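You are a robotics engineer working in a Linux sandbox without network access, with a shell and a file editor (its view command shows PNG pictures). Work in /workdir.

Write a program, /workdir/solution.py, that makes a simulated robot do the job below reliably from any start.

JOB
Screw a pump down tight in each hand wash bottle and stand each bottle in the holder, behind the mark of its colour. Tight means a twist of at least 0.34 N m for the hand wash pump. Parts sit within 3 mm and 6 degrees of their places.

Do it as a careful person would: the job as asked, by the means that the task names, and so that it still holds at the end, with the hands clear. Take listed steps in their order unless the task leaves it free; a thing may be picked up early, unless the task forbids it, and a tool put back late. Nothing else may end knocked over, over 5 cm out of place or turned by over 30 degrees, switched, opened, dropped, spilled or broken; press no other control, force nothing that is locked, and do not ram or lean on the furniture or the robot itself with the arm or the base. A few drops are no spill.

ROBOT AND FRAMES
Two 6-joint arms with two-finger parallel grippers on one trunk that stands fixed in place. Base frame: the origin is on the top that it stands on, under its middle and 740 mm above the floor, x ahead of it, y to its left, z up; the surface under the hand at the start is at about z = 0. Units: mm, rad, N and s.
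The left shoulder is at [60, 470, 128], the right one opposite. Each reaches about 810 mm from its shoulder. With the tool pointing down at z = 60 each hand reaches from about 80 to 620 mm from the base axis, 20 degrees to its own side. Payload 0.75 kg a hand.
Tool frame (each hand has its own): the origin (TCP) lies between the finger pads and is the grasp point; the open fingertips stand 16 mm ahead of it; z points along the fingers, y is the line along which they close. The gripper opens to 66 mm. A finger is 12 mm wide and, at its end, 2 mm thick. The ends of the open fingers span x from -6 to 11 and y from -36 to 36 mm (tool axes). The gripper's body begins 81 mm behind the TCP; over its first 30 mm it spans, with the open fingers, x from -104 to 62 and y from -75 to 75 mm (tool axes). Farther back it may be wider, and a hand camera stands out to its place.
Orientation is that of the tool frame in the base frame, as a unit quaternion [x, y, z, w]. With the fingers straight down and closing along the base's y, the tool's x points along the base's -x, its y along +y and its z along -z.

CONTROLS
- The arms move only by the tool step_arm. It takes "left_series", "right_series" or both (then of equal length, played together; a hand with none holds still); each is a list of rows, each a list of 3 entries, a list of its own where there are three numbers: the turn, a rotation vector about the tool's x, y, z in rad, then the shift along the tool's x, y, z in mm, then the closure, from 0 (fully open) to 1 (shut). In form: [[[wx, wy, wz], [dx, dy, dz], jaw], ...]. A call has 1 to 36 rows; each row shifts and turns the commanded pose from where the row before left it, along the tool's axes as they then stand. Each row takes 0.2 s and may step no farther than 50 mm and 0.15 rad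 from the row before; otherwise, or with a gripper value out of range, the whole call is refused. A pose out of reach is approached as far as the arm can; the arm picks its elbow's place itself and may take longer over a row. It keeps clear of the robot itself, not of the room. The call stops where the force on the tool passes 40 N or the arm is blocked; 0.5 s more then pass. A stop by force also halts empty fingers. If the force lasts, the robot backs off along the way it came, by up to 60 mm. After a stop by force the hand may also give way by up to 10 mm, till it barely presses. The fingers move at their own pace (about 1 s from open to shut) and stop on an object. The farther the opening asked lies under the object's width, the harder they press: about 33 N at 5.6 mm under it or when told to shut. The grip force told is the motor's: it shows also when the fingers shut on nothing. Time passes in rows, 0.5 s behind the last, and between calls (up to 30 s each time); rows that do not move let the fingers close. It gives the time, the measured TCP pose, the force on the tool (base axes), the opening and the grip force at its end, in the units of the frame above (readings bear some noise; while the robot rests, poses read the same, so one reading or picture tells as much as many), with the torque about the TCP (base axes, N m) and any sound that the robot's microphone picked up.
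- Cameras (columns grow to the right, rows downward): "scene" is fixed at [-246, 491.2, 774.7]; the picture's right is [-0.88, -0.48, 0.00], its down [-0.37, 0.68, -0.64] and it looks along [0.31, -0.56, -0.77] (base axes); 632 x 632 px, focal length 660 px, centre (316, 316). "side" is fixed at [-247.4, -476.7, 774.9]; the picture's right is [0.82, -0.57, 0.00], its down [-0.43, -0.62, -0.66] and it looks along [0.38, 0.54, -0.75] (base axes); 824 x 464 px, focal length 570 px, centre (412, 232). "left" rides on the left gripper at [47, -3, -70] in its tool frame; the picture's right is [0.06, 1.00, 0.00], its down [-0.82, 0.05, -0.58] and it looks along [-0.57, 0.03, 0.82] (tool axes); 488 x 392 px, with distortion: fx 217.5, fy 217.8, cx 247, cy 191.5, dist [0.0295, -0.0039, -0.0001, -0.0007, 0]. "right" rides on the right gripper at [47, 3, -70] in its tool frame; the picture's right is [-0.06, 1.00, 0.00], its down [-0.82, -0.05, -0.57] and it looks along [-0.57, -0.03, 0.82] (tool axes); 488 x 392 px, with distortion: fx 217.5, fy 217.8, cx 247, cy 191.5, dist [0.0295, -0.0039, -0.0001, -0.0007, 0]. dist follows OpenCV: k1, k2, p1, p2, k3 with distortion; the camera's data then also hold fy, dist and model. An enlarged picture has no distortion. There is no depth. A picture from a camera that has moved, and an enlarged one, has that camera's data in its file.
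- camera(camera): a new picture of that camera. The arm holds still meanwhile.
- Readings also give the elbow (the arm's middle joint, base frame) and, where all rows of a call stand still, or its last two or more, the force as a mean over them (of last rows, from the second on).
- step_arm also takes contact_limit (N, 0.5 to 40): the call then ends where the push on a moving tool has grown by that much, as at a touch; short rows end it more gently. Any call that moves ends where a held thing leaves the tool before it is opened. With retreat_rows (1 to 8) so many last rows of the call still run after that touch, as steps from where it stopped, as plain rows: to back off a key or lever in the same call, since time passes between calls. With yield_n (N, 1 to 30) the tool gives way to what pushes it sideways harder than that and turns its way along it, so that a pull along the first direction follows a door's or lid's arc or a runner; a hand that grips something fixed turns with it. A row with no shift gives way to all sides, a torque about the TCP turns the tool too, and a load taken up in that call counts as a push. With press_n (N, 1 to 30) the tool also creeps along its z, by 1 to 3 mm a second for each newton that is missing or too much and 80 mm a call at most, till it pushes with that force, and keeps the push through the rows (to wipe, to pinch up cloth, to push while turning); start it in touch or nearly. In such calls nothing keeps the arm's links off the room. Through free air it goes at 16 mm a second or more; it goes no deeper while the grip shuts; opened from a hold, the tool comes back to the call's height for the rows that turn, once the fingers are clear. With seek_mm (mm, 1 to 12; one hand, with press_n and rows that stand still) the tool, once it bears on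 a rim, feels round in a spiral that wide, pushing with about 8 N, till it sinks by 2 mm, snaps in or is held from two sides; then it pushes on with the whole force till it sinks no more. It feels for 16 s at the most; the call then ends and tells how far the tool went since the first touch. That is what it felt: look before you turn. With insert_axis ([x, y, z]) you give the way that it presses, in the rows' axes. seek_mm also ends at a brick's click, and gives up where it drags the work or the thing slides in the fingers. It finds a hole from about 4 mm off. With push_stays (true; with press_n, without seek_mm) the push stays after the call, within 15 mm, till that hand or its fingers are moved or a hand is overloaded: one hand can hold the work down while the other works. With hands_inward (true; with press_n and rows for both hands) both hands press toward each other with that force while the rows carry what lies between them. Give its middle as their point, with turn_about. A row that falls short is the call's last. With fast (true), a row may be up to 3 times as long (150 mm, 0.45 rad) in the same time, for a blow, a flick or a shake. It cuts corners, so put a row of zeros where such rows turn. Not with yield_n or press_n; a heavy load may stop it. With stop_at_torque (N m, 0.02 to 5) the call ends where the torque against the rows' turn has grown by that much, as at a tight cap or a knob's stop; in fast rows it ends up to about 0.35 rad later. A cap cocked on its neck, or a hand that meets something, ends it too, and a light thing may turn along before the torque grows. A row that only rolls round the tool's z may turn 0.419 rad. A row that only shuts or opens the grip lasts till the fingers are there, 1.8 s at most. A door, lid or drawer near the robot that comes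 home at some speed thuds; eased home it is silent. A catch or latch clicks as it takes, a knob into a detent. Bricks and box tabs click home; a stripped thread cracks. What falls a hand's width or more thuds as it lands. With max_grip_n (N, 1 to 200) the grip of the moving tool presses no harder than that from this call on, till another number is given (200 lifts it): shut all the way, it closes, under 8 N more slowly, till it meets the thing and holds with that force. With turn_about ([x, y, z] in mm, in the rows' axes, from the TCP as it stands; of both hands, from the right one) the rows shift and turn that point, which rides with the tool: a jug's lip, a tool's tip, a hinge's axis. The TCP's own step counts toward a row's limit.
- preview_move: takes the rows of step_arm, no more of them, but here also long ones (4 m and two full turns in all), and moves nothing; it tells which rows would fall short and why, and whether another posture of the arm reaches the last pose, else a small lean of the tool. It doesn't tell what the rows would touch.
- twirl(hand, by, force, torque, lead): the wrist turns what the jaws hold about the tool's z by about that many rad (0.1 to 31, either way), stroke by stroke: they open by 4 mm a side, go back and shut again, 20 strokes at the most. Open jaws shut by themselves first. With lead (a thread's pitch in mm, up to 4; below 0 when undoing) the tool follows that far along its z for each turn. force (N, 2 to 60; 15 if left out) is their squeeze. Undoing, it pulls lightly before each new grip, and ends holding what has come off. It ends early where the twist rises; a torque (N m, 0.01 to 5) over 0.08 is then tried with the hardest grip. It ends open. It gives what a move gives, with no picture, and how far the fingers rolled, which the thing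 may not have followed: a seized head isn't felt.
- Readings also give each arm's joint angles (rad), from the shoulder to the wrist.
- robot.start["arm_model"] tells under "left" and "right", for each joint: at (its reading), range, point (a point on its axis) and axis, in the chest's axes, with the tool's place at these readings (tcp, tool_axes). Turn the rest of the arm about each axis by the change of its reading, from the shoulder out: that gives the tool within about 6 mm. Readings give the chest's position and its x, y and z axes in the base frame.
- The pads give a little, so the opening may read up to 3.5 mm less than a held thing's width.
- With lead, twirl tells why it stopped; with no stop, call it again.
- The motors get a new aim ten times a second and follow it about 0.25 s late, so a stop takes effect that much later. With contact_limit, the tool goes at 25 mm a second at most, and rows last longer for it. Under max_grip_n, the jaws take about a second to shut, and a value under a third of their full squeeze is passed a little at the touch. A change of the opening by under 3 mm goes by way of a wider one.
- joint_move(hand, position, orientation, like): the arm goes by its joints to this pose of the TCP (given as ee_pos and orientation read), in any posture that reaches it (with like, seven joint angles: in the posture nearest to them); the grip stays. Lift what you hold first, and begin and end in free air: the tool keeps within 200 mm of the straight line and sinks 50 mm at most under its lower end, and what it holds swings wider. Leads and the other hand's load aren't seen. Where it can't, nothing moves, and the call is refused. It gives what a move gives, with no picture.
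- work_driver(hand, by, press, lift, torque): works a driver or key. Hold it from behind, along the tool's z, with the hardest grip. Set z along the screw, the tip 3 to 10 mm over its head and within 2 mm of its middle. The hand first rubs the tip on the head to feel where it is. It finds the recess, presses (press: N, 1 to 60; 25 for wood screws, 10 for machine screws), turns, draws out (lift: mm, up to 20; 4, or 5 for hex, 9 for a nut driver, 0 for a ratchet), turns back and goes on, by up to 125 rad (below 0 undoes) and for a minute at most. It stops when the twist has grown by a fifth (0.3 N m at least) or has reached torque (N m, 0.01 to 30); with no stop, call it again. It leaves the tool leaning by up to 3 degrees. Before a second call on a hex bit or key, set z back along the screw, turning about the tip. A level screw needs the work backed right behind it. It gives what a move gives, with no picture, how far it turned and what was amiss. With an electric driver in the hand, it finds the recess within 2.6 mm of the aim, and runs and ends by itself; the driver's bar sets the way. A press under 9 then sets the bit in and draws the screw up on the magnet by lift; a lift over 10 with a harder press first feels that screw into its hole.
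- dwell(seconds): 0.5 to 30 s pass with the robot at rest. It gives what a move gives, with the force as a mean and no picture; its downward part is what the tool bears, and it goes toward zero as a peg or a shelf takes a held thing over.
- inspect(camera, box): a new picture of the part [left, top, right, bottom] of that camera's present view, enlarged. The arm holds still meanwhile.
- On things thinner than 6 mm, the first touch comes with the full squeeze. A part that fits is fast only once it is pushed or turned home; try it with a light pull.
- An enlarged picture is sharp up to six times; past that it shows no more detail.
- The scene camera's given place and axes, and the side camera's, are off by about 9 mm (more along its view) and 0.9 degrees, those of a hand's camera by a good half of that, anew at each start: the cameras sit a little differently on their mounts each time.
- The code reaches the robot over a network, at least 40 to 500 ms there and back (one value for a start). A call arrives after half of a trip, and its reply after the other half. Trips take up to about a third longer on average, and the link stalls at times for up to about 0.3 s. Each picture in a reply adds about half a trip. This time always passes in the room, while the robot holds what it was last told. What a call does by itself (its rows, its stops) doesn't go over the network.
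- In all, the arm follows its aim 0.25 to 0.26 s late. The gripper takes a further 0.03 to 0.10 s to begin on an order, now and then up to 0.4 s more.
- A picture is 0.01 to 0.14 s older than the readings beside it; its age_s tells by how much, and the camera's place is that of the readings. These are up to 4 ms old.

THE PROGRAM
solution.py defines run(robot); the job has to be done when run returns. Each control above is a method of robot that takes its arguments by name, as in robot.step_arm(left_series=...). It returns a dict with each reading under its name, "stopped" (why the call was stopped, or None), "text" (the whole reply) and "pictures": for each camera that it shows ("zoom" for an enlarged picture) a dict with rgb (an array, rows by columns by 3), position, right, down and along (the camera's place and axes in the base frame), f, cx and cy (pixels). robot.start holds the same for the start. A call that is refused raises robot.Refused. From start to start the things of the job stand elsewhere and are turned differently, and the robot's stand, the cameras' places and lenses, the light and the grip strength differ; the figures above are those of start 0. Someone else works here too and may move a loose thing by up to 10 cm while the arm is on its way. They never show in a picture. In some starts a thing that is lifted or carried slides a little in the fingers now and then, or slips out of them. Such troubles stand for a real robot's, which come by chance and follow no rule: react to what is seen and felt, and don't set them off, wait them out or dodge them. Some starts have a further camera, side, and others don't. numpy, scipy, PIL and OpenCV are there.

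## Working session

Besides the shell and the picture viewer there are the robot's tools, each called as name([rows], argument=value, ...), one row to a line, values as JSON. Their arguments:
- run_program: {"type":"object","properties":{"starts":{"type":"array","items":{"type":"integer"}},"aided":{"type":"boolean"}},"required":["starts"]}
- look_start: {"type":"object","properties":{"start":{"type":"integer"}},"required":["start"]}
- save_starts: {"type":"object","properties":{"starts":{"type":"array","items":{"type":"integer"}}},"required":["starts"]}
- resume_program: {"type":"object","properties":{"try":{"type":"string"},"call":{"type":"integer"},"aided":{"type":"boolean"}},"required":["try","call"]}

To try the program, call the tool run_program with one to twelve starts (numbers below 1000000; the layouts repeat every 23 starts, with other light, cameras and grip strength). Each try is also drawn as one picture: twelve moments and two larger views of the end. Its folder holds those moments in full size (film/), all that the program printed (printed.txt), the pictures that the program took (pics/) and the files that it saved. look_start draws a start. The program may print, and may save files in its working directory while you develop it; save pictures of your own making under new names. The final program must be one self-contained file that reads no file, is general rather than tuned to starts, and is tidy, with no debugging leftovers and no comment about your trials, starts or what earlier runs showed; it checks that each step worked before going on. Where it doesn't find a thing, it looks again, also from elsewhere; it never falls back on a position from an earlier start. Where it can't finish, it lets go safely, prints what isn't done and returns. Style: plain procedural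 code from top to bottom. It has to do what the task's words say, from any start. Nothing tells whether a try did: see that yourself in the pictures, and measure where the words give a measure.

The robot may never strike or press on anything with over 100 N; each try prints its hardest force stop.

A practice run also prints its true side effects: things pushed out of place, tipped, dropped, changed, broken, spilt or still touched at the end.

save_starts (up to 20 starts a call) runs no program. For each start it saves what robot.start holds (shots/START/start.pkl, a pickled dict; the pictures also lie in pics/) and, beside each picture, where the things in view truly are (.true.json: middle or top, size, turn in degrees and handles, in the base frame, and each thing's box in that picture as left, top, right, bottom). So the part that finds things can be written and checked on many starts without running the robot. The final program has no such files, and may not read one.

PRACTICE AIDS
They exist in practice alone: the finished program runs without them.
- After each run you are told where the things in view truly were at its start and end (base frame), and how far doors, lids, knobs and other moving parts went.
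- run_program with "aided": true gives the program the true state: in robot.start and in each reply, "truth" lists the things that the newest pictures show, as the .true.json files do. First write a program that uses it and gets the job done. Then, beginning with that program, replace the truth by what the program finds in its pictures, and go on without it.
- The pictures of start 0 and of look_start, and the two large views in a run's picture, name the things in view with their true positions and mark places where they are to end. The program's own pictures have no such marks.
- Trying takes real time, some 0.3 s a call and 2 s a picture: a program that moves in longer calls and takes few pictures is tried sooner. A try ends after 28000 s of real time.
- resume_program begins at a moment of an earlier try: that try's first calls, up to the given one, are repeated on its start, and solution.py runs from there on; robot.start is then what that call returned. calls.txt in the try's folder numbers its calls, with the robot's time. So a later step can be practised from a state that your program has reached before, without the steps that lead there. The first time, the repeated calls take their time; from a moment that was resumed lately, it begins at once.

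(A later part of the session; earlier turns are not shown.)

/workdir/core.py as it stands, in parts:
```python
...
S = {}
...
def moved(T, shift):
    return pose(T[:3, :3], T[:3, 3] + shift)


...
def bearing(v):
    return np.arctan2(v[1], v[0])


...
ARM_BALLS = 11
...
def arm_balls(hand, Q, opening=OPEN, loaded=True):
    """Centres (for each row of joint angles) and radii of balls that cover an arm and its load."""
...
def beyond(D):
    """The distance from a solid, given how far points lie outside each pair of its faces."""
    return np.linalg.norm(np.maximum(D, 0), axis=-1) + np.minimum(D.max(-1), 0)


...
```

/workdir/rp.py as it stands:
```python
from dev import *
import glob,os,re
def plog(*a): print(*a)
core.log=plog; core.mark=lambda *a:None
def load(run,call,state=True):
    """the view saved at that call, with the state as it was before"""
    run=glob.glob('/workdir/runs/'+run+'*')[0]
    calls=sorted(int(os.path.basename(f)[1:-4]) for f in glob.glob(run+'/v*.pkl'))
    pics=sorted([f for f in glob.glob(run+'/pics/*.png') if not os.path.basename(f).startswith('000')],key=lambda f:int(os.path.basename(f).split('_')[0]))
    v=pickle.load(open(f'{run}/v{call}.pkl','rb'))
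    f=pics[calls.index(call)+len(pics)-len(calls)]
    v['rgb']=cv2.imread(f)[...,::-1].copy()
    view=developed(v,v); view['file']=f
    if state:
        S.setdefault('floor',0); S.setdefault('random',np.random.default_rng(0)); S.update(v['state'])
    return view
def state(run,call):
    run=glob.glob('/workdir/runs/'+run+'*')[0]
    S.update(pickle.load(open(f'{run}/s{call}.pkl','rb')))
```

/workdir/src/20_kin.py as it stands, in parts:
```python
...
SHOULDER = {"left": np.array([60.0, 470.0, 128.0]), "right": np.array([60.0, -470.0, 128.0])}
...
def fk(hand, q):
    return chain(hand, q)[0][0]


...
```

```bash
cd /workdir && cat > a.py <<'E'
from rp import *
import re
S.update(pickle.load(open('runs/023_start4/state.pkl','rb')))
out=pickle.load(open('runs/023_start4/probe.pkl','rb'))
B=[];OK=[]
for h,sh,Q,t in out:
    if not sh: continue
    m=re.search(r'\(row (\d+): the arm would meet the robot.s body; short by ([\d.]+)',t)
    if m:
        k=int(m.group(1))-1; B.append((h,Q[k-1],Q[k]))
    else: OK.append((h,Q[-1]))
def loc(h,q):
    T=fk(h,q); T=moved(T,-SHOULDER[h]*[1,1,0]); return T
TB=np.array([loc(h,a) for h,a,b in B])
print(len(B),len(OK))
for (h,a,b),T in list(zip(B,TB))[:60]:
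    r=lambda z:np.hypot(*(T[:2,3]+z*T[:2,2]))
    print(h[0],'tcp r %.0f z %.0f'%(r(0),T[2,3]),' r(-50) %.0f r(-100) %.0f r(-150) %.0f r(-200) %.0f'%(r(-50),r(-100),r(-150),r(-200)),'zaxis',T[:3,2],'az %.0f'%np.degrees(bearing(T[:3,3])),a)
for h,q in OK[:20]: print('ok',h,loc(h,q)[:3,3],q)
E
python3 a.py
```

```text
147 103
l tcp r 174 z 42  r(-50) 174 r(-100) 175 r(-150) 177 r(-200) 178 zaxis [-0.08 -0.15 -0.98] az -27 [ 0.27 -0.37  2.63  0.21  0.93 -1.93]
r tcp r 156 z 90  r(-50) 155 r(-100) 155 r(-150) 155 r(-200) 155 zaxis [ 0.07 -0.11 -0.99] az 27 [ 0.63 -0.59  2.58 -0.14  1.17 -1.44]
r tcp r 152 z 62  r(-50) 145 r(-100) 137 r(-150) 130 r(-200) 123 zaxis [ 0.03  0.18 -0.98] az 45 [ 0.63 -0.68  2.74  0.16  0.95 -0.84]
l tcp r 155 z 97  r(-50) 163 r(-100) 173 r(-150) 184 r(-200) 196 zaxis [ 0.1   0.36 -0.93] az -38 [ 1.02 -0.42  2.49 -0.29  1.35 -0.72]
r tcp r 130 z 102  r(-50) 136 r(-100) 143 r(-150) 151 r(-200) 160 zaxis [-0.31  0.02 -0.95] az 68 [ 0.82 -0.58  2.56  0.25  1.37  0.81]
l tcp r 167 z 60  r(-50) 172 r(-100) 179 r(-150) 188 r(-200) 199 zaxis [-0.31 -0.29 -0.91] az -37 [ 0.21 -0.3   2.56  0.39  1.17 -2.38]
r tcp r 159 z 44  r(-50) 171 r(-100) 184 r(-150) 198 r(-200) 213 zaxis [-0.37 -0.02 -0.93] az 54 [ 0.67 -0.22  2.54  0.23  1.15 -2.66]
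l tcp r 126 z 102  r(-50) 127 r(-100) 129 r(-150) 130 r(-200) 132 zaxis [-0.06 -0.07 -1.  ] az -23 [ 0.28 -0.72  2.6   0.08  1.3  -2.02]
r tcp r 169 z 45  r(-50) 157 r(-100) 145 r(-150) 133 r(-200) 123 zaxis [ 0.27 -0.04 -0.96] az 20 [ 0.56 -0.61  2.79 -0.26  0.77 -2.27]
l tcp r 94 z 107  r(-50) 113 r(-100) 133 r(-150) 153 r(-200) 174 zaxis [-0.16  0.4  -0.9 ] az -38 [ 0.93 -0.51  2.54 -0.12  1.55 -0.25]
l tcp r 180 z 53  r(-50) 165 r(-100) 152 r(-150) 144 r(-200) 139 zaxis [-0.26 -0.45 -0.86] az -70 [ 0.61 -0.49  2.77  0.69  0.93 -1.93]
r tcp r 161 z 77  r(-50) 144 r(-100) 130 r(-150) 119 r(-200) 113 zaxis [ 0.18  0.46 -0.87] az 24 [-0.23 -0.71  2.78  0.59  1.07  1.41]
l tcp r 182 z 38  r(-50) 181 r(-100) 180 r(-150) 179 r(-200) 178 zaxis [-0.01 -0.04 -1.  ] az -38 [ 0.61 -0.37  2.63  0.05  0.86 -1.14]
r tcp r 140 z 54  r(-50) 141 r(-100) 143 r(-150) 144 r(-200) 146 zaxis [-0.03  0.   -1.  ] az 13 [ 0.22 -0.56  2.69  0.01  1.04  0.34]
r tcp r 184 z 49  r(-50) 166 r(-100) 149 r(-150) 133 r(-200) 119 zaxis [ 0.24  0.36 -0.9 ] az 24 [ 0.02 -0.6   2.82  0.56  0.74  1.79]
r tcp r 141 z 100  r(-50) 141 r(-100) 142 r(-150) 144 r(-200) 148 zaxis [ 0.09 -0.29 -0.95] az 11 [ 0.61 -0.63  2.6  -0.31  1.29 -1.14]
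l tcp r 156 z 81  r(-50) 153 r(-100) 152 r(-150) 152 r(-200) 155 zaxis [ 0.13  0.32 -0.94] az -8 [ 0.59 -0.55  2.63 -0.38  1.17  1.95]
r tcp r 149 z 88  r(-50) 148 r(-100) 149 r(-150) 154 r(-200) 161 zaxis [ 0.06 -0.42 -0.9 ] az 0 [ 0.55 -0.53  2.62 -0.42  1.27 -0.99]
l tcp r 107 z 110  r(-50) 119 r(-100) 135 r(-150) 155 r(-200) 177 zaxis [-0.4  -0.39 -0.83] az -26 [-0.18 -0.48  2.56  0.32  1.57 -2.62]
r tcp r 111 z 103  r(-50) 102 r(-100) 95 r(-150) 92 r(-200) 92 zaxis [ 0.05  0.35 -0.94] az 26 [-0.23 -0.91  2.71  0.36  1.38  1.41]
l tcp r 166 z 60  r(-50) 167 r(-100) 168 r(-150) 169 r(-200) 170 zaxis [-0.06 -0.02 -1.  ] az -53 [ 0.86 -0.47  2.61  0.07  1.02 -2.02]
r tcp r 132 z 86  r(-50) 140 r(-100) 147 r(-150) 154 r(-200) 161 zaxis [-0.1  -0.11 -0.99] az 59 [ 0.99 -0.56  2.58  0.03  1.27  0.18]
l tcp r 181 z 44  r(-50) 176 r(-100) 172 r(-150) 168 r(-200) 165 zaxis [-0.1  -0.2  -0.98] az -56 [ 0.74 -0.42  2.67  0.29  0.86  1.64]
l tcp r 161 z 34  r(-50) 174 r(-100) 188 r(-150) 203 r(-200) 219 zaxis [-0.39 -0.05 -0.92] az -44 [ 0.48 -0.16  2.54  0.26  1.12  0.47]
r tcp r 102 z 104  r(-50) 102 r(-100) 102 r(-150) 102 r(-200) 103 zaxis [ 0.01 -0.06 -1.  ] az 12 [ 0.33 -0.87  2.65 -0.06  1.36  1.68]
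r tcp r 156 z 74  r(-50) 151 r(-100) 148 r(-150) 147 r(-200) 147 zaxis [ 0.13 -0.3  -0.94] az 3 [ 0.49 -0.57  2.67 -0.38  1.11  1.84]
r tcp r 104 z 114  r(-50) 102 r(-100) 101 r(-150) 100 r(-200) 99 zaxis [-0.01  0.08 -1.  ] az 24 [ 0.26 -0.89  2.63  0.08  1.39 -1.41]
l tcp r 89 z 115  r(-50) 92 r(-100) 96 r(-150) 100 r(-200) 104 zaxis [-0.09 -0.06 -0.99] az -18 [ 0.16 -0.87  2.62  0.07  1.47 -2.45]
r tcp r 94 z 108  r(-50) 107 r(-100) 121 r(-150) 136 r(-200) 151 zaxis [-0.14 -0.3  -0.94] az 25 [ 0.72 -0.63  2.57 -0.13  1.51 -0.38]
r tcp r 152 z 38  r(-50) 163 r(-100) 177 r(-150) 194 r(-200) 211 zaxis [-0.46 -0.17 -0.87] az 87 [ 1.08 -0.17  2.57  0.36  1.17 -2.63]
l tcp r 172 z 42  r(-50) 176 r(-100) 182 r(-150) 188 r(-200) 195 zaxis [ 0.1   0.23 -0.97] az -43 [ 1.   -0.3   2.59 -0.25  1.01 -0.84]
l tcp r 157 z 78  r(-50) 150 r(-100) 143 r(-150) 138 r(-200) 134 zaxis [ 0.13 -0.27 -0.96] az -8 [-0.24 -0.65  2.68  0.33  1.07 -1.52]
r tcp r 150 z 80  r(-50) 156 r(-100) 164 r(-150) 173 r(-200) 183 zaxis [-0.12  0.34 -0.93] az 4 [-0.32 -0.43  2.56  0.3   1.26 -2.36]
r tcp r 125 z 103  r(-50) 126 r(-100) 127 r(-150) 128 r(-200) 129 zaxis [-0.02  0.01 -1.  ] az -2 [-0.05 -0.74  2.6   0.01  1.29 -2.54]
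l tcp r 158 z 89  r(-50) 155 r(-100) 154 r(-150) 154 r(-200) 157 zaxis [-0.17 -0.29 -0.94] az -44 [ 0.34 -0.57  2.61  0.36  1.2  -1.92]
l tcp r 170 z 75  r(-50) 166 r(-100) 165 r(-150) 166 r(-200) 170 zaxis [ 0.3   0.3  -0.91] az -31 [ 1.04 -0.46  2.62 -0.47  1.14 -1.09]
r tcp r 147 z 84  r(-50) 147 r(-100) 147 r(-150) 147 r(-200) 147 zaxis [ 0. -0. -1.] az 13 [ 0.24 -0.62  2.61 -0.01  1.15 -2.08]
l tcp r 102 z 121  r(-50) 117 r(-100) 135 r(-150) 155 r(-200) 176 zaxis [ 0.09  0.49 -0.87] az -43 [ 1.25 -0.52  2.52 -0.25  1.61 -0.46]
r tcp r 169 z 75  r(-50) 166 r(-100) 164 r(-150) 163 r(-200) 163 zaxis [-0.07  0.29 -0.96] az 30 [ 0.16 -0.51  2.62  0.34  1.09 -1.82]
r tcp r 141 z 101  r(-50) 140 r(-100) 140 r(-150) 139 r(-200) 138 zaxis [ 0.03 -0.08 -1.  ] az 11 [ 0.31 -0.69  2.59 -0.09  1.23 -1.64]
l tcp r 155 z 80  r(-50) 139 r(-100) 124 r(-150) 111 r(-200) 101 zaxis [ 0.27 -0.31 -0.91] az -13 [-0.28 -0.81  2.78  0.45  1.03 -1.34]
r tcp r 169 z 39  r(-50) 172 r(-100) 175 r(-150) 179 r(-200) 184 zaxis [-0.05 -0.26 -0.96] az -3 [ 0.24 -0.33  2.62 -0.29  0.98 -0.96]
l tcp r 160 z 35  r(-50) 171 r(-100) 185 r(-150) 202 r(-200) 221 zaxis [-0.33 -0.43 -0.84] az -19 [-0.16 -0.1   2.55  0.42  1.17  0.5 ]
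r tcp r 100 z 116  r(-50) 116 r(-100) 134 r(-150) 153 r(-200) 174 zaxis [-0.39  0.26 -0.88] az 20 [-0.11 -0.53  2.53  0.22  1.58 -2.71]
l tcp r 187 z 50  r(-50) 181 r(-100) 175 r(-150) 171 r(-200) 169 zaxis [ 0.28  0.17 -0.95] az -32 [ 0.91 -0.41  2.66 -0.42  0.9  -1.42]
r tcp r 140 z 68  r(-50) 162 r(-100) 184 r(-150) 206 r(-200) 229 zaxis [-0.35 -0.3  -0.89] az 61 [ 0.92 -0.21  2.46  0.1   1.36  0.18]
l tcp r 167 z 42  r(-50) 158 r(-100) 148 r(-150) 139 r(-200) 129 zaxis [ 0.2  -0.09 -0.97] az 2 [-0.2  -0.58  2.77  0.19  0.77 -0.75]
r tcp r 97 z 106  r(-50) 79 r(-100) 62 r(-150) 45 r(-200) 32 zaxis [ 0.33  0.17 -0.93] az 12 [-0.46 -1.26  2.78  0.31  1.4  -0.95]
l tcp r 154 z 71  r(-50) 168 r(-100) 183 r(-150) 199 r(-200) 216 zaxis [-0.19  0.33 -0.92] az -16 [ 0.52 -0.28  2.49 -0.2   1.29 -0.44]
l tcp r 158 z 90  r(-50) 159 r(-100) 160 r(-150) 163 r(-200) 167 zaxis [-0.2  -0.18 -0.96] az -49 [ 0.52 -0.53  2.57  0.28  1.21 -2.01]
r tcp r 142 z 39  r(-50) 165 r(-100) 189 r(-150) 213 r(-200) 238 zaxis [-0.39 -0.33 -0.86] az 65 [ 0.95 -0.08  2.48  0.14  1.27  0.18]
l tcp r 162 z 74  r(-50) 148 r(-100) 136 r(-150) 128 r(-200) 124 zaxis [-0.05 -0.48 -0.88] az -46 [ 0.18 -0.65  2.76  0.58  1.07  1.36]
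l tcp r 147 z 101  r(-50) 146 r(-100) 146 r(-150) 146 r(-200) 146 zaxis [ 0.01  0.11 -0.99] az 4 [ 0.09 -0.66  2.58 -0.12  1.23 -1.5 ]
l tcp r 155 z 60  r(-50) 171 r(-100) 190 r(-150) 209 r(-200) 230 zaxis [-0.02  0.52 -0.86] az -33 [ 0.95 -0.17  2.48 -0.3   1.31  2.7 ]
r tcp r 171 z 49  r(-50) 169 r(-100) 171 r(-150) 175 r(-200) 182 zaxis [-0.4  0.2 -0.9] az 71 [ 0.73 -0.32  2.64  0.49  1.06  0.9 ]
l tcp r 177 z 58  r(-50) 162 r(-100) 147 r(-150) 132 r(-200) 118 zaxis [ 0.25 -0.18 -0.95] az -21 [ 0.23 -0.68  2.77  0.18  0.76  2.62]
l tcp r 175 z 47  r(-50) 175 r(-100) 176 r(-150) 177 r(-200) 178 zaxis [ 0.05  0.06 -1.  ] az -45 [ 0.87 -0.4   2.62 -0.1   0.94 -1.3 ]
r tcp r 96 z 105  r(-50) 91 r(-100) 86 r(-150) 81 r(-200) 77 zaxis [ 0.11 -0.01 -0.99] az 17 [ 0.41 -1.01  2.69 -0.05  1.36  0.5 ]
r tcp r 124 z 46  r(-50) 134 r(-100) 144 r(-150) 155 r(-200) 165 zaxis [-0.05 -0.21 -0.98] az 54 [ 1.03 -0.43  2.66 -0.07  1.12 -0.25]
l tcp r 146 z 65  r(-50) 145 r(-100) 145 r(-150) 144 r(-200) 143 zaxis [-0.   -0.02 -1.  ] az -61 [ 1.04 -0.6   2.67  0.02  1.05  2.38]
ok left [  81.99 -121.8   199.09] [ 1.35 -0.49  2.21 -0.28  1.8   2.48]
ok right [110.51 144.42 130.04] [ 0.86 -0.6   2.44  0.06  1.23 -0.71]
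ok left [182.69 -61.56 194.52] [ 0.68 -0.67  2.3  -0.34  1.41 -1.84]
ok right [131.68  98.22  88.64] [ 0.97 -0.65  2.64 -0.3   1.09 -1.72]
ok left [196.25 -58.48 186.66] [ 0.78 -0.7   2.39 -0.52  1.31  1.36]
ok left [108.78   9.05 148.41] [ 0.5  -0.98  2.57 -0.31  1.52 -1.66]
ok right [109.8   60.15 187.68] [ 0.56 -0.83  2.36 -0.04  1.58  0.94]
ok right [ 77.44 107.07 165.23] [ 0.71 -0.65  2.37  0.15  1.6   0.73]
ok right [ 93.2  132.02 122.7 ] [ 0.87 -0.6   2.46  0.07  1.31  1.08]
ok left [ 84.3   -7.06 151.99] [ 0.76 -0.76  2.51 -0.27  1.74  2.47]
ok left [  89.44 -141.37  176.6 ] [ 0.63 -0.69  2.36  0.31  1.46 -1.58]
ok left [  96.58 -107.11   42.36] [ 0.78 -0.65  2.79  0.06  0.87 -0.36]
ok right [110.7   91.71 179.44] [ 0.69 -0.73  2.34  0.    1.53  0.81]
ok left [ 126.89 -164.79  134.62] [ 0.98 -0.58  2.42 -0.08  1.13 -2.71]
ok left [ 57.45 -69.78 142.22] [ 0.87 -0.69  2.48  0.01  1.65  0.02]
ok right [103.54 125.48 151.21] [ 0.8  -0.67  2.41  0.07  1.37  2.02]
ok left [164.88 -84.39 124.44] [ 1.03 -0.66  2.58 -0.55  1.21 -1.49]
ok right [100.24 121.77  96.09] [ 1.31 -0.52  2.56 -0.35  1.26  2.09]
ok right [ 93.16 162.53 115.72] [ 0.88 -0.62  2.52  0.18  1.12 -0.95]
ok left [ 84.76 -18.61 124.45] [ 0.38 -1.27  2.7  -0.07  1.42  0.25]
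```

```bash
cd /workdir && cat >> a.py <<'E'
print('----')
TB2=np.array([loc(h,b) for h,a,b in B]); TO=np.array([loc(h,q) for h,q in OK])
def dist(TT,a,zc,yy=0,xx=0):
    return np.min([np.linalg.norm(TT[:,:3,3]+a*TT[:,:3,2]+s*yy*TT[:,:3,1]+xx*TT[:,:3,0]-[0,0,zc],axis=1) for s in (-1,1)],0)
res=[]
for a in range(-120,21,10):
  for zc in range(-40,131,10):
    for yy in (0,20,36,50):
      d=dist(TB,a,zc,yy); res.append((d.std(),a,zc,yy,np.percentile(d,[0,10,50,90,100]),np.percentile(dist(TO,a,zc,yy),[0,5,10])))
for r in sorted(res,key=lambda r:r[0])[:8]: print(r)
E
python3 a.py | sed -n '/----/,$p'
```

```text
----
(np.float64(8.079329953471321), -40, 10, 20, array([147.47, 163.15, 173.35, 181.58, 204.67]), array([152.99, 172.27, 178.84]))
(np.float64(8.167704449692733), -50, 20, 20, array([149.16, 162.62, 173.35, 181.47, 199.8 ]), array([151.8 , 171.35, 179.02]))
(np.float64(8.218667065738233), -40, 0, 20, array([152.82, 169.77, 178.86, 188.52, 209.9 ]), array([157.95, 179.75, 187.32]))
(np.float64(8.256910822566276), -40, 20, 20, array([142.62, 156.21, 167.34, 175.94, 199.81]), array([148.55, 164.34, 171.14]))
(np.float64(8.28077502620074), -50, 10, 20, array([154.44, 169.14, 178.98, 189.  , 208.29]), array([156.78, 178.23, 187.6 ]))
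(np.float64(8.284267978216201), -30, 0, 20, array([145.79, 163.65, 173.15, 182.05, 209.55]), array([154.19, 173.2 , 179.  ]))
(np.float64(8.373387602719879), -50, 30, 20, array([143.53, 155.43, 167.99, 175.81, 194.89]), array([147.32, 163.6 , 171.35]))
(np.float64(8.373523774848552), -40, 20, 36, array([140.58, 149.54, 157.61, 168.5 , 198.72]), array([143.82, 161.15, 166.16]))
```

```bash
cd /workdir && cat >> a.py <<'E'
print('====')
def balls(L):
    P=np.array([arm_balls(h,q)[0][0][:-ARM_BALLS]-SHOULDER[h]*[1,1,0] for h,q in L]); return P,arm_balls('left',L[0][1])[1][:-ARM_BALLS]
PB,r=balls([(h,a) for h,a,b in B]); PO,_=balls(OK)
res=[]
for rc in range(0,111,10):
  for top in range(-40,131,10):
    f=lambda P:(beyond(np.stack([np.hypot(P[...,0],P[...,1])-rc,P[...,2]-top],-1))-r).min(1)
    d=f(PB); res.append((d.std(),rc,top,np.percentile(d,[0,10,50,90,100]),np.percentile(f(PO),[0,5,10])))
for x in sorted(res,key=lambda r:r[0])[:6]: print(x)
res=[]
for a in range(-100,21,10):
 for rc in range(0,131,10):
  for top in range(-40,131,10):
    def f(TT):
        P=TT[:,None,:3,3]+np.linspace(a,-200,20)[:,None]*TT[:,None,:3,2]
        return beyond(np.stack([np.hypot(P[...,0],P[...,1])-rc,P[...,2]-top],-1)).min(1)
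    d=f(TB); res.append((d.std(),a,rc,top,np.percentile(d,[0,10,50,90,100]),np.percentile(f(TO),[0,5,10])))
for x in sorted(res,key=lambda r:r[0])[:6]: print(x)
d=dist(TB,-40,10,20)
for i in list(np.argsort(d)[-8:])+list(np.argsort(d)[:8]): print(d[i],TB[i,:3,3],TB[i,:3,2],TB[i,:3,1],B[i][1])
E
python3 a.py | sed -n '/====/,$p'
```

```text
====
(np.float64(7.986773503991312), 50, 40, array([ 51.09,  61.35,  73.27,  79.77, 111.12]), array([53.13, 77.23, 81.27]))
(np.float64(7.997703931821918), 40, 30, array([ 63.97,  74.75,  86.41,  92.83, 125.24]), array([66.41, 89.46, 94.47]))
(np.float64(8.054202030549835), 60, 50, array([38.99, 48.04, 60.4 , 66.62, 99.78]), array([40.37, 64.05, 67.67]))
(np.float64(8.057648109054139), 30, 20, array([ 77.27,  87.73,  99.91, 106.44, 139.36]), array([ 79.97, 101.71, 106.55]))
(np.float64(8.075440593262288), 50, 30, array([ 58.  ,  69.29,  78.44,  85.79, 119.78]), array([62.47, 82.27, 89.52]))
(np.float64(8.095850206589745), 60, 40, array([ 47.73,  56.48,  65.25,  72.42, 109.78]), array([50.06, 68.53, 77.4 ]))
(np.float64(9.44305040598791), -50, 10, 10, array([150.63, 168.64, 184.45, 193.36, 211.13]), array([151.86, 180.83, 191.22]))
(np.float64(9.444793624866591), -50, 20, 20, array([136.75, 155.04, 170.81, 179.37, 198.66]), array([138.07, 167.05, 177.41]))
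(np.float64(9.448700866410105), -50, 0, 0, array([164.55, 182.33, 198.15, 207.09, 223.8 ]), array([165.7 , 194.66, 204.42]))
(np.float64(9.454687400260005), -40, 10, 0, array([149.11, 169.91, 184.34, 193.4 , 212.03]), array([152.97, 181.01, 191.3 ]))
(np.float64(9.456337508819876), -40, 0, -10, array([163.05, 183.79, 198.41, 207.18, 224.7 ]), array([166.8 , 194.83, 204.31]))
(np.float64(9.458039740652024), -50, 30, 30, array([122.94, 141.54, 156.78, 165.9 , 186.42]), array([124.37, 153.34, 163.98]))
182.56248095179083 [133.02  80.28  91.69] [-0.19  0.24 -0.95] [-0.79 -0.62 -0.  ] [ 0.19 -0.51  2.55  0.29  1.25 -2.16]
184.13489746839952 [ 78.3  117.17 100.65] [-0.23 -0.   -0.97] [ 0. -1. -0.] [ 0.76 -0.54  2.53  0.16  1.33 -2.44]
185.98539766955804 [107.29 -98.71 100.67] [ 0.07  0.24 -0.97] [-0.96  0.28 -0.  ] [ 1.   -0.53  2.52 -0.19  1.32  2.36]
186.69295594715595 [ 94.   -98.1   94.33] [-0.1   0.35 -0.93] [0.96 0.28 0.  ] [ 0.97 -0.38  2.47 -0.12  1.41 -0.28]
190.13516477109337 [122.78 -94.6   97.35] [ 0.1   0.36 -0.93] [ 0.96 -0.27  0.  ] [ 1.02 -0.42  2.49 -0.29  1.35 -0.72]
192.4599056200165 [132.75  11.65 126.62] [ 0.38 -0.03 -0.92] [-0.08 -1.    0.  ] [ 0.31 -1.1   2.69 -0.16  1.19 -2.71]
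199.5831214246191 [ 77.18 -12.   165.25] [ 0.06 -0.4  -0.92] [0.99 0.15 0.  ] [-0.8  -0.93  2.53  0.33  1.8  -2.19]
204.6722537610099 [198.43 -20.02  78.49] [ 0.47 -0.15 -0.87] [-0.31 -0.95  0.  ] [-0.1  -0.76  2.79  0.33  0.65  2.51]
147.46818363045335 [ 73.41 100.22  46.31] [-0.05 -0.21 -0.98] [-0.97  0.25 -0.  ] [ 1.03 -0.43  2.66 -0.07  1.12 -0.25]
154.64847072198847 [ 95.08  20.06 105.85] [ 0.33  0.17 -0.93] [-0.45  0.89  0.  ] [-0.46 -1.26  2.78  0.31  1.4  -0.95]
155.89421874745352 [ 99.39  48.4  102.53] [ 0.05  0.35 -0.94] [ 0.99 -0.14  0.  ] [-0.23 -0.91  2.71  0.36  1.38  1.41]
156.95061620995264 [  7.18 151.93  38.08] [-0.46 -0.17 -0.87] [ 0.35 -0.94  0.  ] [ 1.08 -0.17  2.57  0.36  1.17 -2.63]
157.23655867704522 [114.62 -83.47  39.29] [-0.14  0.04 -0.99] [-0.25 -0.97  0.  ] [ 0.57 -0.4   2.66  0.05  1.02 -2.86]
157.39696624328084 [ 97.81  27.92 108.52] [ 0.09  0.3  -0.95] [ 0.96 -0.28 -0.  ] [-0.37 -0.95  2.7   0.32  1.43  1.44]
157.4744856946459 [ 99.97  20.93 104.45] [ 0.01 -0.06 -1.  ] [0.97 0.23 0.  ] [ 0.33 -0.87  2.65 -0.06  1.36  1.68]
159.13213517453735 [135.98  32.3   53.97] [-0.03  0.   -1.  ] [0.13 0.99 0.  ] [ 0.22 -0.56  2.69  0.01  1.04  0.34]
```

```bash
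cd /workdir && grep -v -E "refind|cal (left|right)" runs/022_start4/log.txt | cut -c1-330 | head -40; grep -h TEXT runs/02*/log.txt | cut -c15-200 | sed 's/[-0-9.]\+/#/g' | sort | uniq -c | sort -rn | head
```

```text
grep: runs/022_start4/log.txt: No such file or directory
grep: runs/02*/log.txt: No such file or directory
```

```bash
cd /workdir && ls runs/022_start4 | grep -v pkl; grep -v -E "refind|cal (left|right)" runs/022_start4/printed.txt | cut -c1-400 | head -30; grep -h TEXT runs/02*/printed.txt | cut -c15-200 | sed 's/[-0-9.]\+/#/g' | sort | uniq -c | sort -rn | head
```

```text
calls.txt
film
film.png
pics
printed.txt
solution.py
   0.0 #1    TEXT ["left joints allow a turn about the tool's z of: [3.665, -2.443]"]
   1.6 #2    TEXT ["right joints allow a turn about the tool's z of: [2.967, -2.967]"]
   4.0 #3    TEXT ["left joints allow a turn about the tool's z of: [1.745, -4.189]"]
   8.4 #4    TEXT ["right joints allow a turn about the tool's z of: [4.189, -1.745]"]
  13.4 #6    TEXT ["left joints allow a turn about the tool's z of: [1.745, -4.189]"]
  22.2 #8    TEXT ["left joints allow a turn about the tool's z of: [0.175, -5.76]"]
  27.4 #10    TEXT ["left joints allow a turn about the tool's z of: [3.491, -2.443]"]
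  35.4 #12    TEXT ["left joints allow a turn about the tool's z of: [4.538, -1.571]"]
  42.2 #14    TEXT ["left joints allow a turn about the tool's z of: [5.76, -0.175]"]
  47.1 #16    TEXT ["left joints allow a turn about the tool's z of: [1.92, -4.014]"]
  56.0 #17    TEXT ["right joints allow a turn about the tool's z of: [5.411, -0.524]"]
  63.3 #19    TEXT ["right joints allow a turn about the tool's z of: [2.967, -2.967]"]
  71.4 #21    TEXT ["right joints allow a turn about the tool's z of: [1.92, -4.014]"]
  77.5 #23    TEXT ["right joints allow a turn about the tool's z of: [1.222, -4.887]"]
  81.4 #25    TEXT ["right joints allow a turn about the tool's z of: [1.745, -4.189]"]
  86.6 #27    TEXT ["right joints allow a turn about the tool's z of: [4.189, -1.745]"]
  93.0 #28    TEXT ["left joints allow a turn about the tool's z of: [2.793, -3.316]"]
  98.1 #30    TEXT ["left joints allow a turn about the tool's z of: [4.014, -1.92]"]
 103.9 #32    TEXT ["left joints allow a turn about the tool's z of: [5.061, -0.873]"]
 108.4 #34    TEXT ["left joints allow a turn about the tool's z of: [4.712, -1.396]"]
 112.8 #36    TEXT ["left joints allow a turn about the tool's z of: [0.524, -5.411]"]
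 121.7 #38    TEXT ["left joints allow a turn about the tool's z of: [1.92, -4.014]"]
 128.9 #39    TEXT ["right joints allow a turn about the tool's z of: [3.142, -2.793]"]
 133.6 #41    TEXT ["right joints allow a turn about the tool's z of: [3.491, -2.443]"]
 139.6 #42    TEXT ["right joints allow a turn about the tool's z of: [3.491, -2.443]"]
 140.9 #43    TEXT ["right joints allow a turn about the tool's z of: [3.491, -2.443]"]
 142.2 #45    TEXT ["right joints allow a turn about the tool's z of: [2.094, -4.014]"]
 148.6 #46    TEXT ["right joints allow a turn about the tool's z of: [2.094, -4.014]"]
 149.8 #47    TEXT ["right joints allow a turn about the tool's z of: [2.094, -4.014]"]
 151.2 #48    TEXT ["right joints allow a turn about the tool's z of: [2.094, -4.014]"]
   1453  TEXT ["left joints allow a turn about the tool's z of: [#, #]"]
   1193  TEXT ["right joints allow a turn about the tool's z of: [#, #]"]
    354 TEXT ["right joints allow a turn about the tool's z of: [#, #]"]
    203 TEXT ["left joints allow a turn about the tool's z of: [#, #]"]
    188  TEXT ["right joints allow a turn about the tool's z of: [#, #]", 'stops so far: #, the hardest at # N']
    119  TEXT ["right joints allow a turn about the tool's z of: [#, #]", 'hardest press of base, trunk or arm so far: # N', 'stops so far: #']
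     64  TEXT ["left joints allow a turn about the tool's z of: [#, #]", 'stops so far: #, the hardest at # N']
     44 EXT ["left joints allow a turn about the tool's z of: [#, #]"]
     40  TEXT ["left joints allow a turn about the tool's z of: [#, #]", 'hardest press of base, trunk or arm so far: # N', 'stops so far: #']
     20 EXT ["right joints allow a turn about the tool's z of: [#, #]"]
```

```bash
cd /workdir && grep -v -E "refind|cal (left|right)|TEXT \[\"(left|right) joints allow a turn about the tool's z of: [^\"]*\"(, 'stops so far[^']*')?\]" runs/022_start4/printed.txt | cut -c1-400 | head -40; grep -l "hardest press" runs/02*/printed.txt; grep -h "hardest press" runs/02*/printed.txt | sed 's/.*hardest press/hp/' | uniq -c
```

```text
 180.4 #63 MARK surveyed cpu 31 {'leaflet': [455.7, 103.5, 1.5], 'holder': [143.4, 78.5, 0.2], 'blue bottle': [137.3, -130.3, 0.0], 'purple bottle': [177.8, 228.3, 0.0], 'first pump': [174.1, -240.1, 15.9], 'second pump': [2.5, 346.6, 15.8]}
 180.4 #63 STATION blue bottle first pump right [ 137.33 -130.29    0.  ] -2.64
 207.5 #69 sight left blue bottle ([ 137.1  -130.77   -0.75] [-0.23 -0.48 -0.78] 0.86 126)
 210.6 #71 sight left blue bottle ([ 138.87 -131.12    1.14] [ 1.78 -0.35  1.89] 0.67 131)
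 215.5 #73 at grip [ 0.    0.    0.    0.65  0.44 -0.36]
 218.7 #75 gripped [-0.   -0.   -0.    1.78 -0.18  0.16] F [ 2.54 -2.68  2.62] M [ 0.02 -0.04 -0.06] w 55.30 30.90
 218.7 #75 MARK steadied blue bottle cpu 35 {'leaflet': [455.7, 103.5, 1.5], 'holder': [143.4, 78.5, 0.2], 'blue bottle': [138.9, -131.1, 1.1], 'purple bottle': [177.8, 228.3, 0.0], 'first pump': [174.1, -240.1, 15.9], 'second pump': [2.5, 346.6, 15.8]}
 231.9 #83 sight right first pump ([ 174.15 -241.09   16.08] [ 0.   -0.95  0.19] 1.00 142)
 235.1 #85 sight right first pump ([ 173.99 -241.24   16.24] [-0.16 -0.15  0.16] 1.00 131)
 241.1 #88 at grip [ 0.    0.   -0.    0.07 -0.65 -0.64]
 243.6 #90 gripped [ 0.    0.    0.   -0.55 -0.31 -0.58] F [-0.49 -2.02  0.8 ] M [ 0.03  0.06 -0.02] w 29.80 31.30
 246.7 #92 in hand first pump [ 0.37  0.03  0.06 -0.44 -0.47  0.09] [ 156.39 -245.65   47.01] 0.98 95 F [ 0.8  0.  -3.6] M [0.04 0.03 0.02] w 29.80 31.10
 259.4 #95 in hand first pump [ 0.1   0.01  0.01  0.04 -0.05  0.04] [ 139.15 -135.66  229.2 ] 0.99 95 F [0.4 0.4 2. ] M [0.06 0.04 0.  ] w 29.80 30.70
 259.4 #96 neck [-2.65 -0.86 -0.19] 0.92 133
 265.1 #99 in hand first pump [ 0.2  -0.34 -0.05  0.01 -0.01 -0.04] [ 136.66 -135.49  197.24] 0.99 94 F [ 1.  -0.6  0.5] M [0.02 0.04 0.13] w 29.80 30.50
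 269.2 #101 in hand first pump [ 1.82  2.73 -1.21 -0.69  0.33 -0.57] [ 135.62 -132.54  150.67] 0.98 74 F [-0.1  1.6  1.5] M [-0.07 -0.03  0.  ] w 29.80 31.10
 279.4 #107 in hand first pump [ 0.39  0.07  0.12 -0.11  0.04  0.02] [ 136.   -132.28  117.01] 0.99 74 F [0.1 0.1 1.5] M [-0.06  0.04 -0.01] w 29.80 31.20
 293.1 #113 sight right blue bottle ([ 136.43 -132.39    0.25] [0.65 0.17 0.25] 0.91 167)
 293.1 #113 collar [ 136.59 -132.33  112.96] [-0.    0.01  1.  ] 1.00 83
 301.1 #117 at grip [-0.    0.   -0.    0.83 -0.14 -0.24]
 303.7 #119 gripped [ 0.    0.   -0.   -0.27 -0.35 -0.33] F [-0.42 -3.15  0.05] M [ 0.17 -0.02 -0.02] w 29.90 30.90
 305.2 #120 roll 0.35 0.00 0.14 [ 0.05  0.33 -0.24] F [1.4 0.3 1.6] M [-0.04  0.05  0.14] w 29.90 30.50 | F [0.8 0.1 2.6] M [ 0.    0.03 -0.05]
 306.7 #121 roll 0.70 0.00 0.12 [ 0.01  0.17 -0.4 ] F [-0.2  0.6  4.9] M [-0.19 -0.13  0.12] w 29.90 31.10 | F [-0.1  0.7  1.1] M [ 0.    0.   -0.07]
 308.2 #122 roll 1.05 0.00 0.13 [ 0.09  0.1  -0.62] F [0.7 0.7 5.9] M [-0.3  -0.16  0.13] w 29.90 31.50 | F [1.1 0.  2.4] M [ 0.01  0.01 -0.09]
 309.9 #123 roll 1.40 0.00 0.16 [ 0.07 -0.04 -0.83] F [0.6 2.1 5.3] M [-0.3  -0.21  0.15] w 29.90 30.90 | F [0.7 0.5 1.4] M [ 0.05  0.   -0.08]
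 311.3 #124 roll 1.75 0.00 0.11 [ 0.08 -0.13 -1.  ] F [ 0.7 -0.1  2. ] M [-0.01  0.01  0.11] w 29.90 31.00 | F [ 0.6 -0.5  2. ] M [-0.06  0.   -0.09]
 312.9 #125 roll 2.10 0.00 0.12 [-0.   -0.19 -1.33] F [0.8 0.9 5. ] M [-0.16  0.13  0.13] w 29.90 31.30 | F [0.3 0.5 2.2] M [-0.16 -0.03 -0.02]
 314.4 #126 roll 2.45 0.00 0.11 [-0.11 -0.32 -1.53] F [0.3 0.3 1.6] M [0.01 0.12 0.12] w 29.90 30.50 | F [ 1.3 -0.9  1.8] M [-0.11 -0.02 -0.1 ]
 315.9 #127 roll 2.80 0.00 0.11 [-0.11 -0.33 -1.72] F [-0.5 -1.1  2.2] M [-0.1   0.11  0.12] w 29.90 30.80 | F [-0.1  0.9  2.3] M [-0.21 -0.01  0.  ]
 317.4 #128 roll 3.09 0.00 0.14 [-0.38 -0.11 -1.84] F [ 0.2 -0.7  3.6] M [-0.11  0.1   0.15] w 29.90 30.90 | F [0.7 0.5 1.2] M [-0.2  -0.03 -0.02]
 329.6 #133 sight right blue bottle ([ 136.47 -131.83    0.1 ] [-0.12  0.5   0.1 ] 0.92 160)
 329.6 #133 collar [ 136.68 -131.93  111.71] [-0.   -0.01  1.  ] 1.00 77
 334.9 #135 at grip [ 0.   -0.   -0.01 -0.01 -0.75 -0.32]
 337.5 #137 gripped [ 0.    0.   -0.01  0.27 -0.27 -0.07] F [-0.38 -0.74  4.7 ] M [-0.05 -0.12 -0.03] w 29.80 31.20
 339.0 #138 roll 0.35 0.00 0.16 [-0.22  0.01 -0.23] F [-0.2  0.3  3.9] M [-0.09 -0.01  0.16] w 29.80 30.90 | F [ 0.5 -0.7  1.3] M [ 0.   -0.02 -0.1 ]
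 340.5 #139 roll 0.70 0.00 0.11 [-0.22  0.   -0.41] F [-0.4  0.3  5.1] M [-0.15 -0.06  0.11] w 29.80 31.10 | F [ 0.8 -1.3  1.1] M [ 0.07  0.   -0.14]
 342.2 #140 roll 1.05 0.00 0.14 [-0.13  0.11 -0.53] F [-0.2  0.7  8.3] M [-0.38 -0.22  0.13] w 29.80 30.70 | F [0.6 0.6 1.6] M [ 0.06  0.04 -0.11]
 343.7 #141 roll 1.40 0.00 0.12 [-0.04 -0.01 -0.73] F [-1.4  0.6  4.4] M [-0.24 -0.13  0.12] w 29.80 30.90 | F [ 1.1 -0.8  2.4] M [ 0.16  0.05 -0.11]
 345.2 #142 roll 1.75 0.00 0.13 [-0.04  0.02 -0.94] F [-1.2  0.4  3.8] M [-0.24  0.01  0.14] w 29.80 31.20 | F [ 0.  -1.6  1.7] M [ 0.07  0.01 -0.13]
 346.6 #143 roll 2.10 0.00 0.12 [-0.23  0.21 -0.94] F [ 0.2 -1.   4.3] M [-0.12  0.05  0.13] w 29.80 30.20 | F [-0.7 -1.   2.1] M [-0.05 -0.02 -0.11]
runs/020_start10/printed.txt
      1 hp of base, trunk or arm so far: 42 N', 'stops so far: 1', 'stopped in row 20 (right hand): the arm was blocked; the commanded pose is now the measured one']
    160 hp of base, trunk or arm so far: 42 N', 'stops so far: 1']
```

```bash
cd /workdir && grep -v -E "refind|roll |cal (left|right)|TEXT \[\"(left|right) joints allow a turn about the tool's z of: [^\"]*\"(, 'stops so far[^']*')?\]" runs/022_start4/printed.txt | cut -c1-420 | sed -n '28,50p'
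```

```text
 371.4 #155 at grip [-0.   -0.   -0.   -0.75 -0.51 -0.38]
 373.8 #157 gripped [-0.01 -0.    0.   -0.67 -0.28 -0.5 ] F [ 0.2  -1.97  0.1 ] M [ 0.06 -0.03  0.02] w 30.10 30.70
 398.6 #174 sight right blue bottle ([ 136.59 -130.32   -0.01] [-0.12  1.5  -0.01] 0.92 168)
 398.6 #174 collar [ 136.83 -130.46  107.95] [ 0.01 -0.01  1.  ] 1.00 82
 398.6 #174 TIGHT blue bottle 0.53 0.42 107.95
 421.1 #181 MARK fitted blue bottle cpu 40 {'leaflet': [455.7, 103.5, 1.5], 'holder': [143.4, 78.5, 0.2], 'blue bottle': [136.8, -130.5, 0.0], 'purple bottle': [177.8, 228.3, 0.0], 'second pump': [2.5, 346.6, 15.8]}
 421.1 #181 SHIFT second pump left [ 10.  285.   15.8] 8.00 True
 430.4 #188    TEXT ["left hand out of reach, approached as far as the arm can: row 19 (row 19: the arm would meet the robot's body; short by 9.0 mm and 0.035 rad)", "left joints allow a turn about the tool's z of: [0.0, -0.698]"]
 437.5 #189    TEXT ["left hand out of reach, approached as far as the arm can: row 1 (row 1: the arm would meet the robot's body; short by 10.0 mm and 0.052 rad)", "left joints allow a turn about the tool's z of: [0.0, -0.698]"]
 438.7 #190    TEXT ["left hand out of reach, approached as far as the arm can: row 1 (row 1: the arm would meet the robot's body; short by 10.0 mm and 0.052 rad)", "left joints allow a turn about the tool's z of: [0.0, -0.698]"]
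 439.8 #191    TEXT ["left hand out of reach, approached as far as the arm can: row 1 (row 1: the arm would meet the robot's body; short by 11.0 mm and 0.052 rad)", "left joints allow a turn about the tool's z of: [0.0, -0.698]"]
 440.9 #192    TEXT ["left hand out of reach, approached as far as the arm can: row 1 (row 1: the arm would meet the robot's body; short by 11.0 mm and 0.052 rad)", "left joints allow a turn about the tool's z of: [0.0, -0.698]"]
Trouble: the left arm does not get to where it is sent
Traceback (most recent call last):
  File "solution.py", line 1809, in run
    work()
    ~~~~^^
  File "solution.py", line 1795, in work
    fit_pump(bottle)
    ~~~~~~~~^^^^^^^^
  File "solution.py", line 1699, in fit_pump
    shift(pump, clearing_spots(bottle, pump, top), [LOW_CARRY, HIGH_CARRY])
    ~~~~~^^^^^^^^^^^^^^^^^^^^^^^^^^^^^^^^^^^^^^^^^^^^^^^^^^^^^^^^^^^^^^^^^^
```

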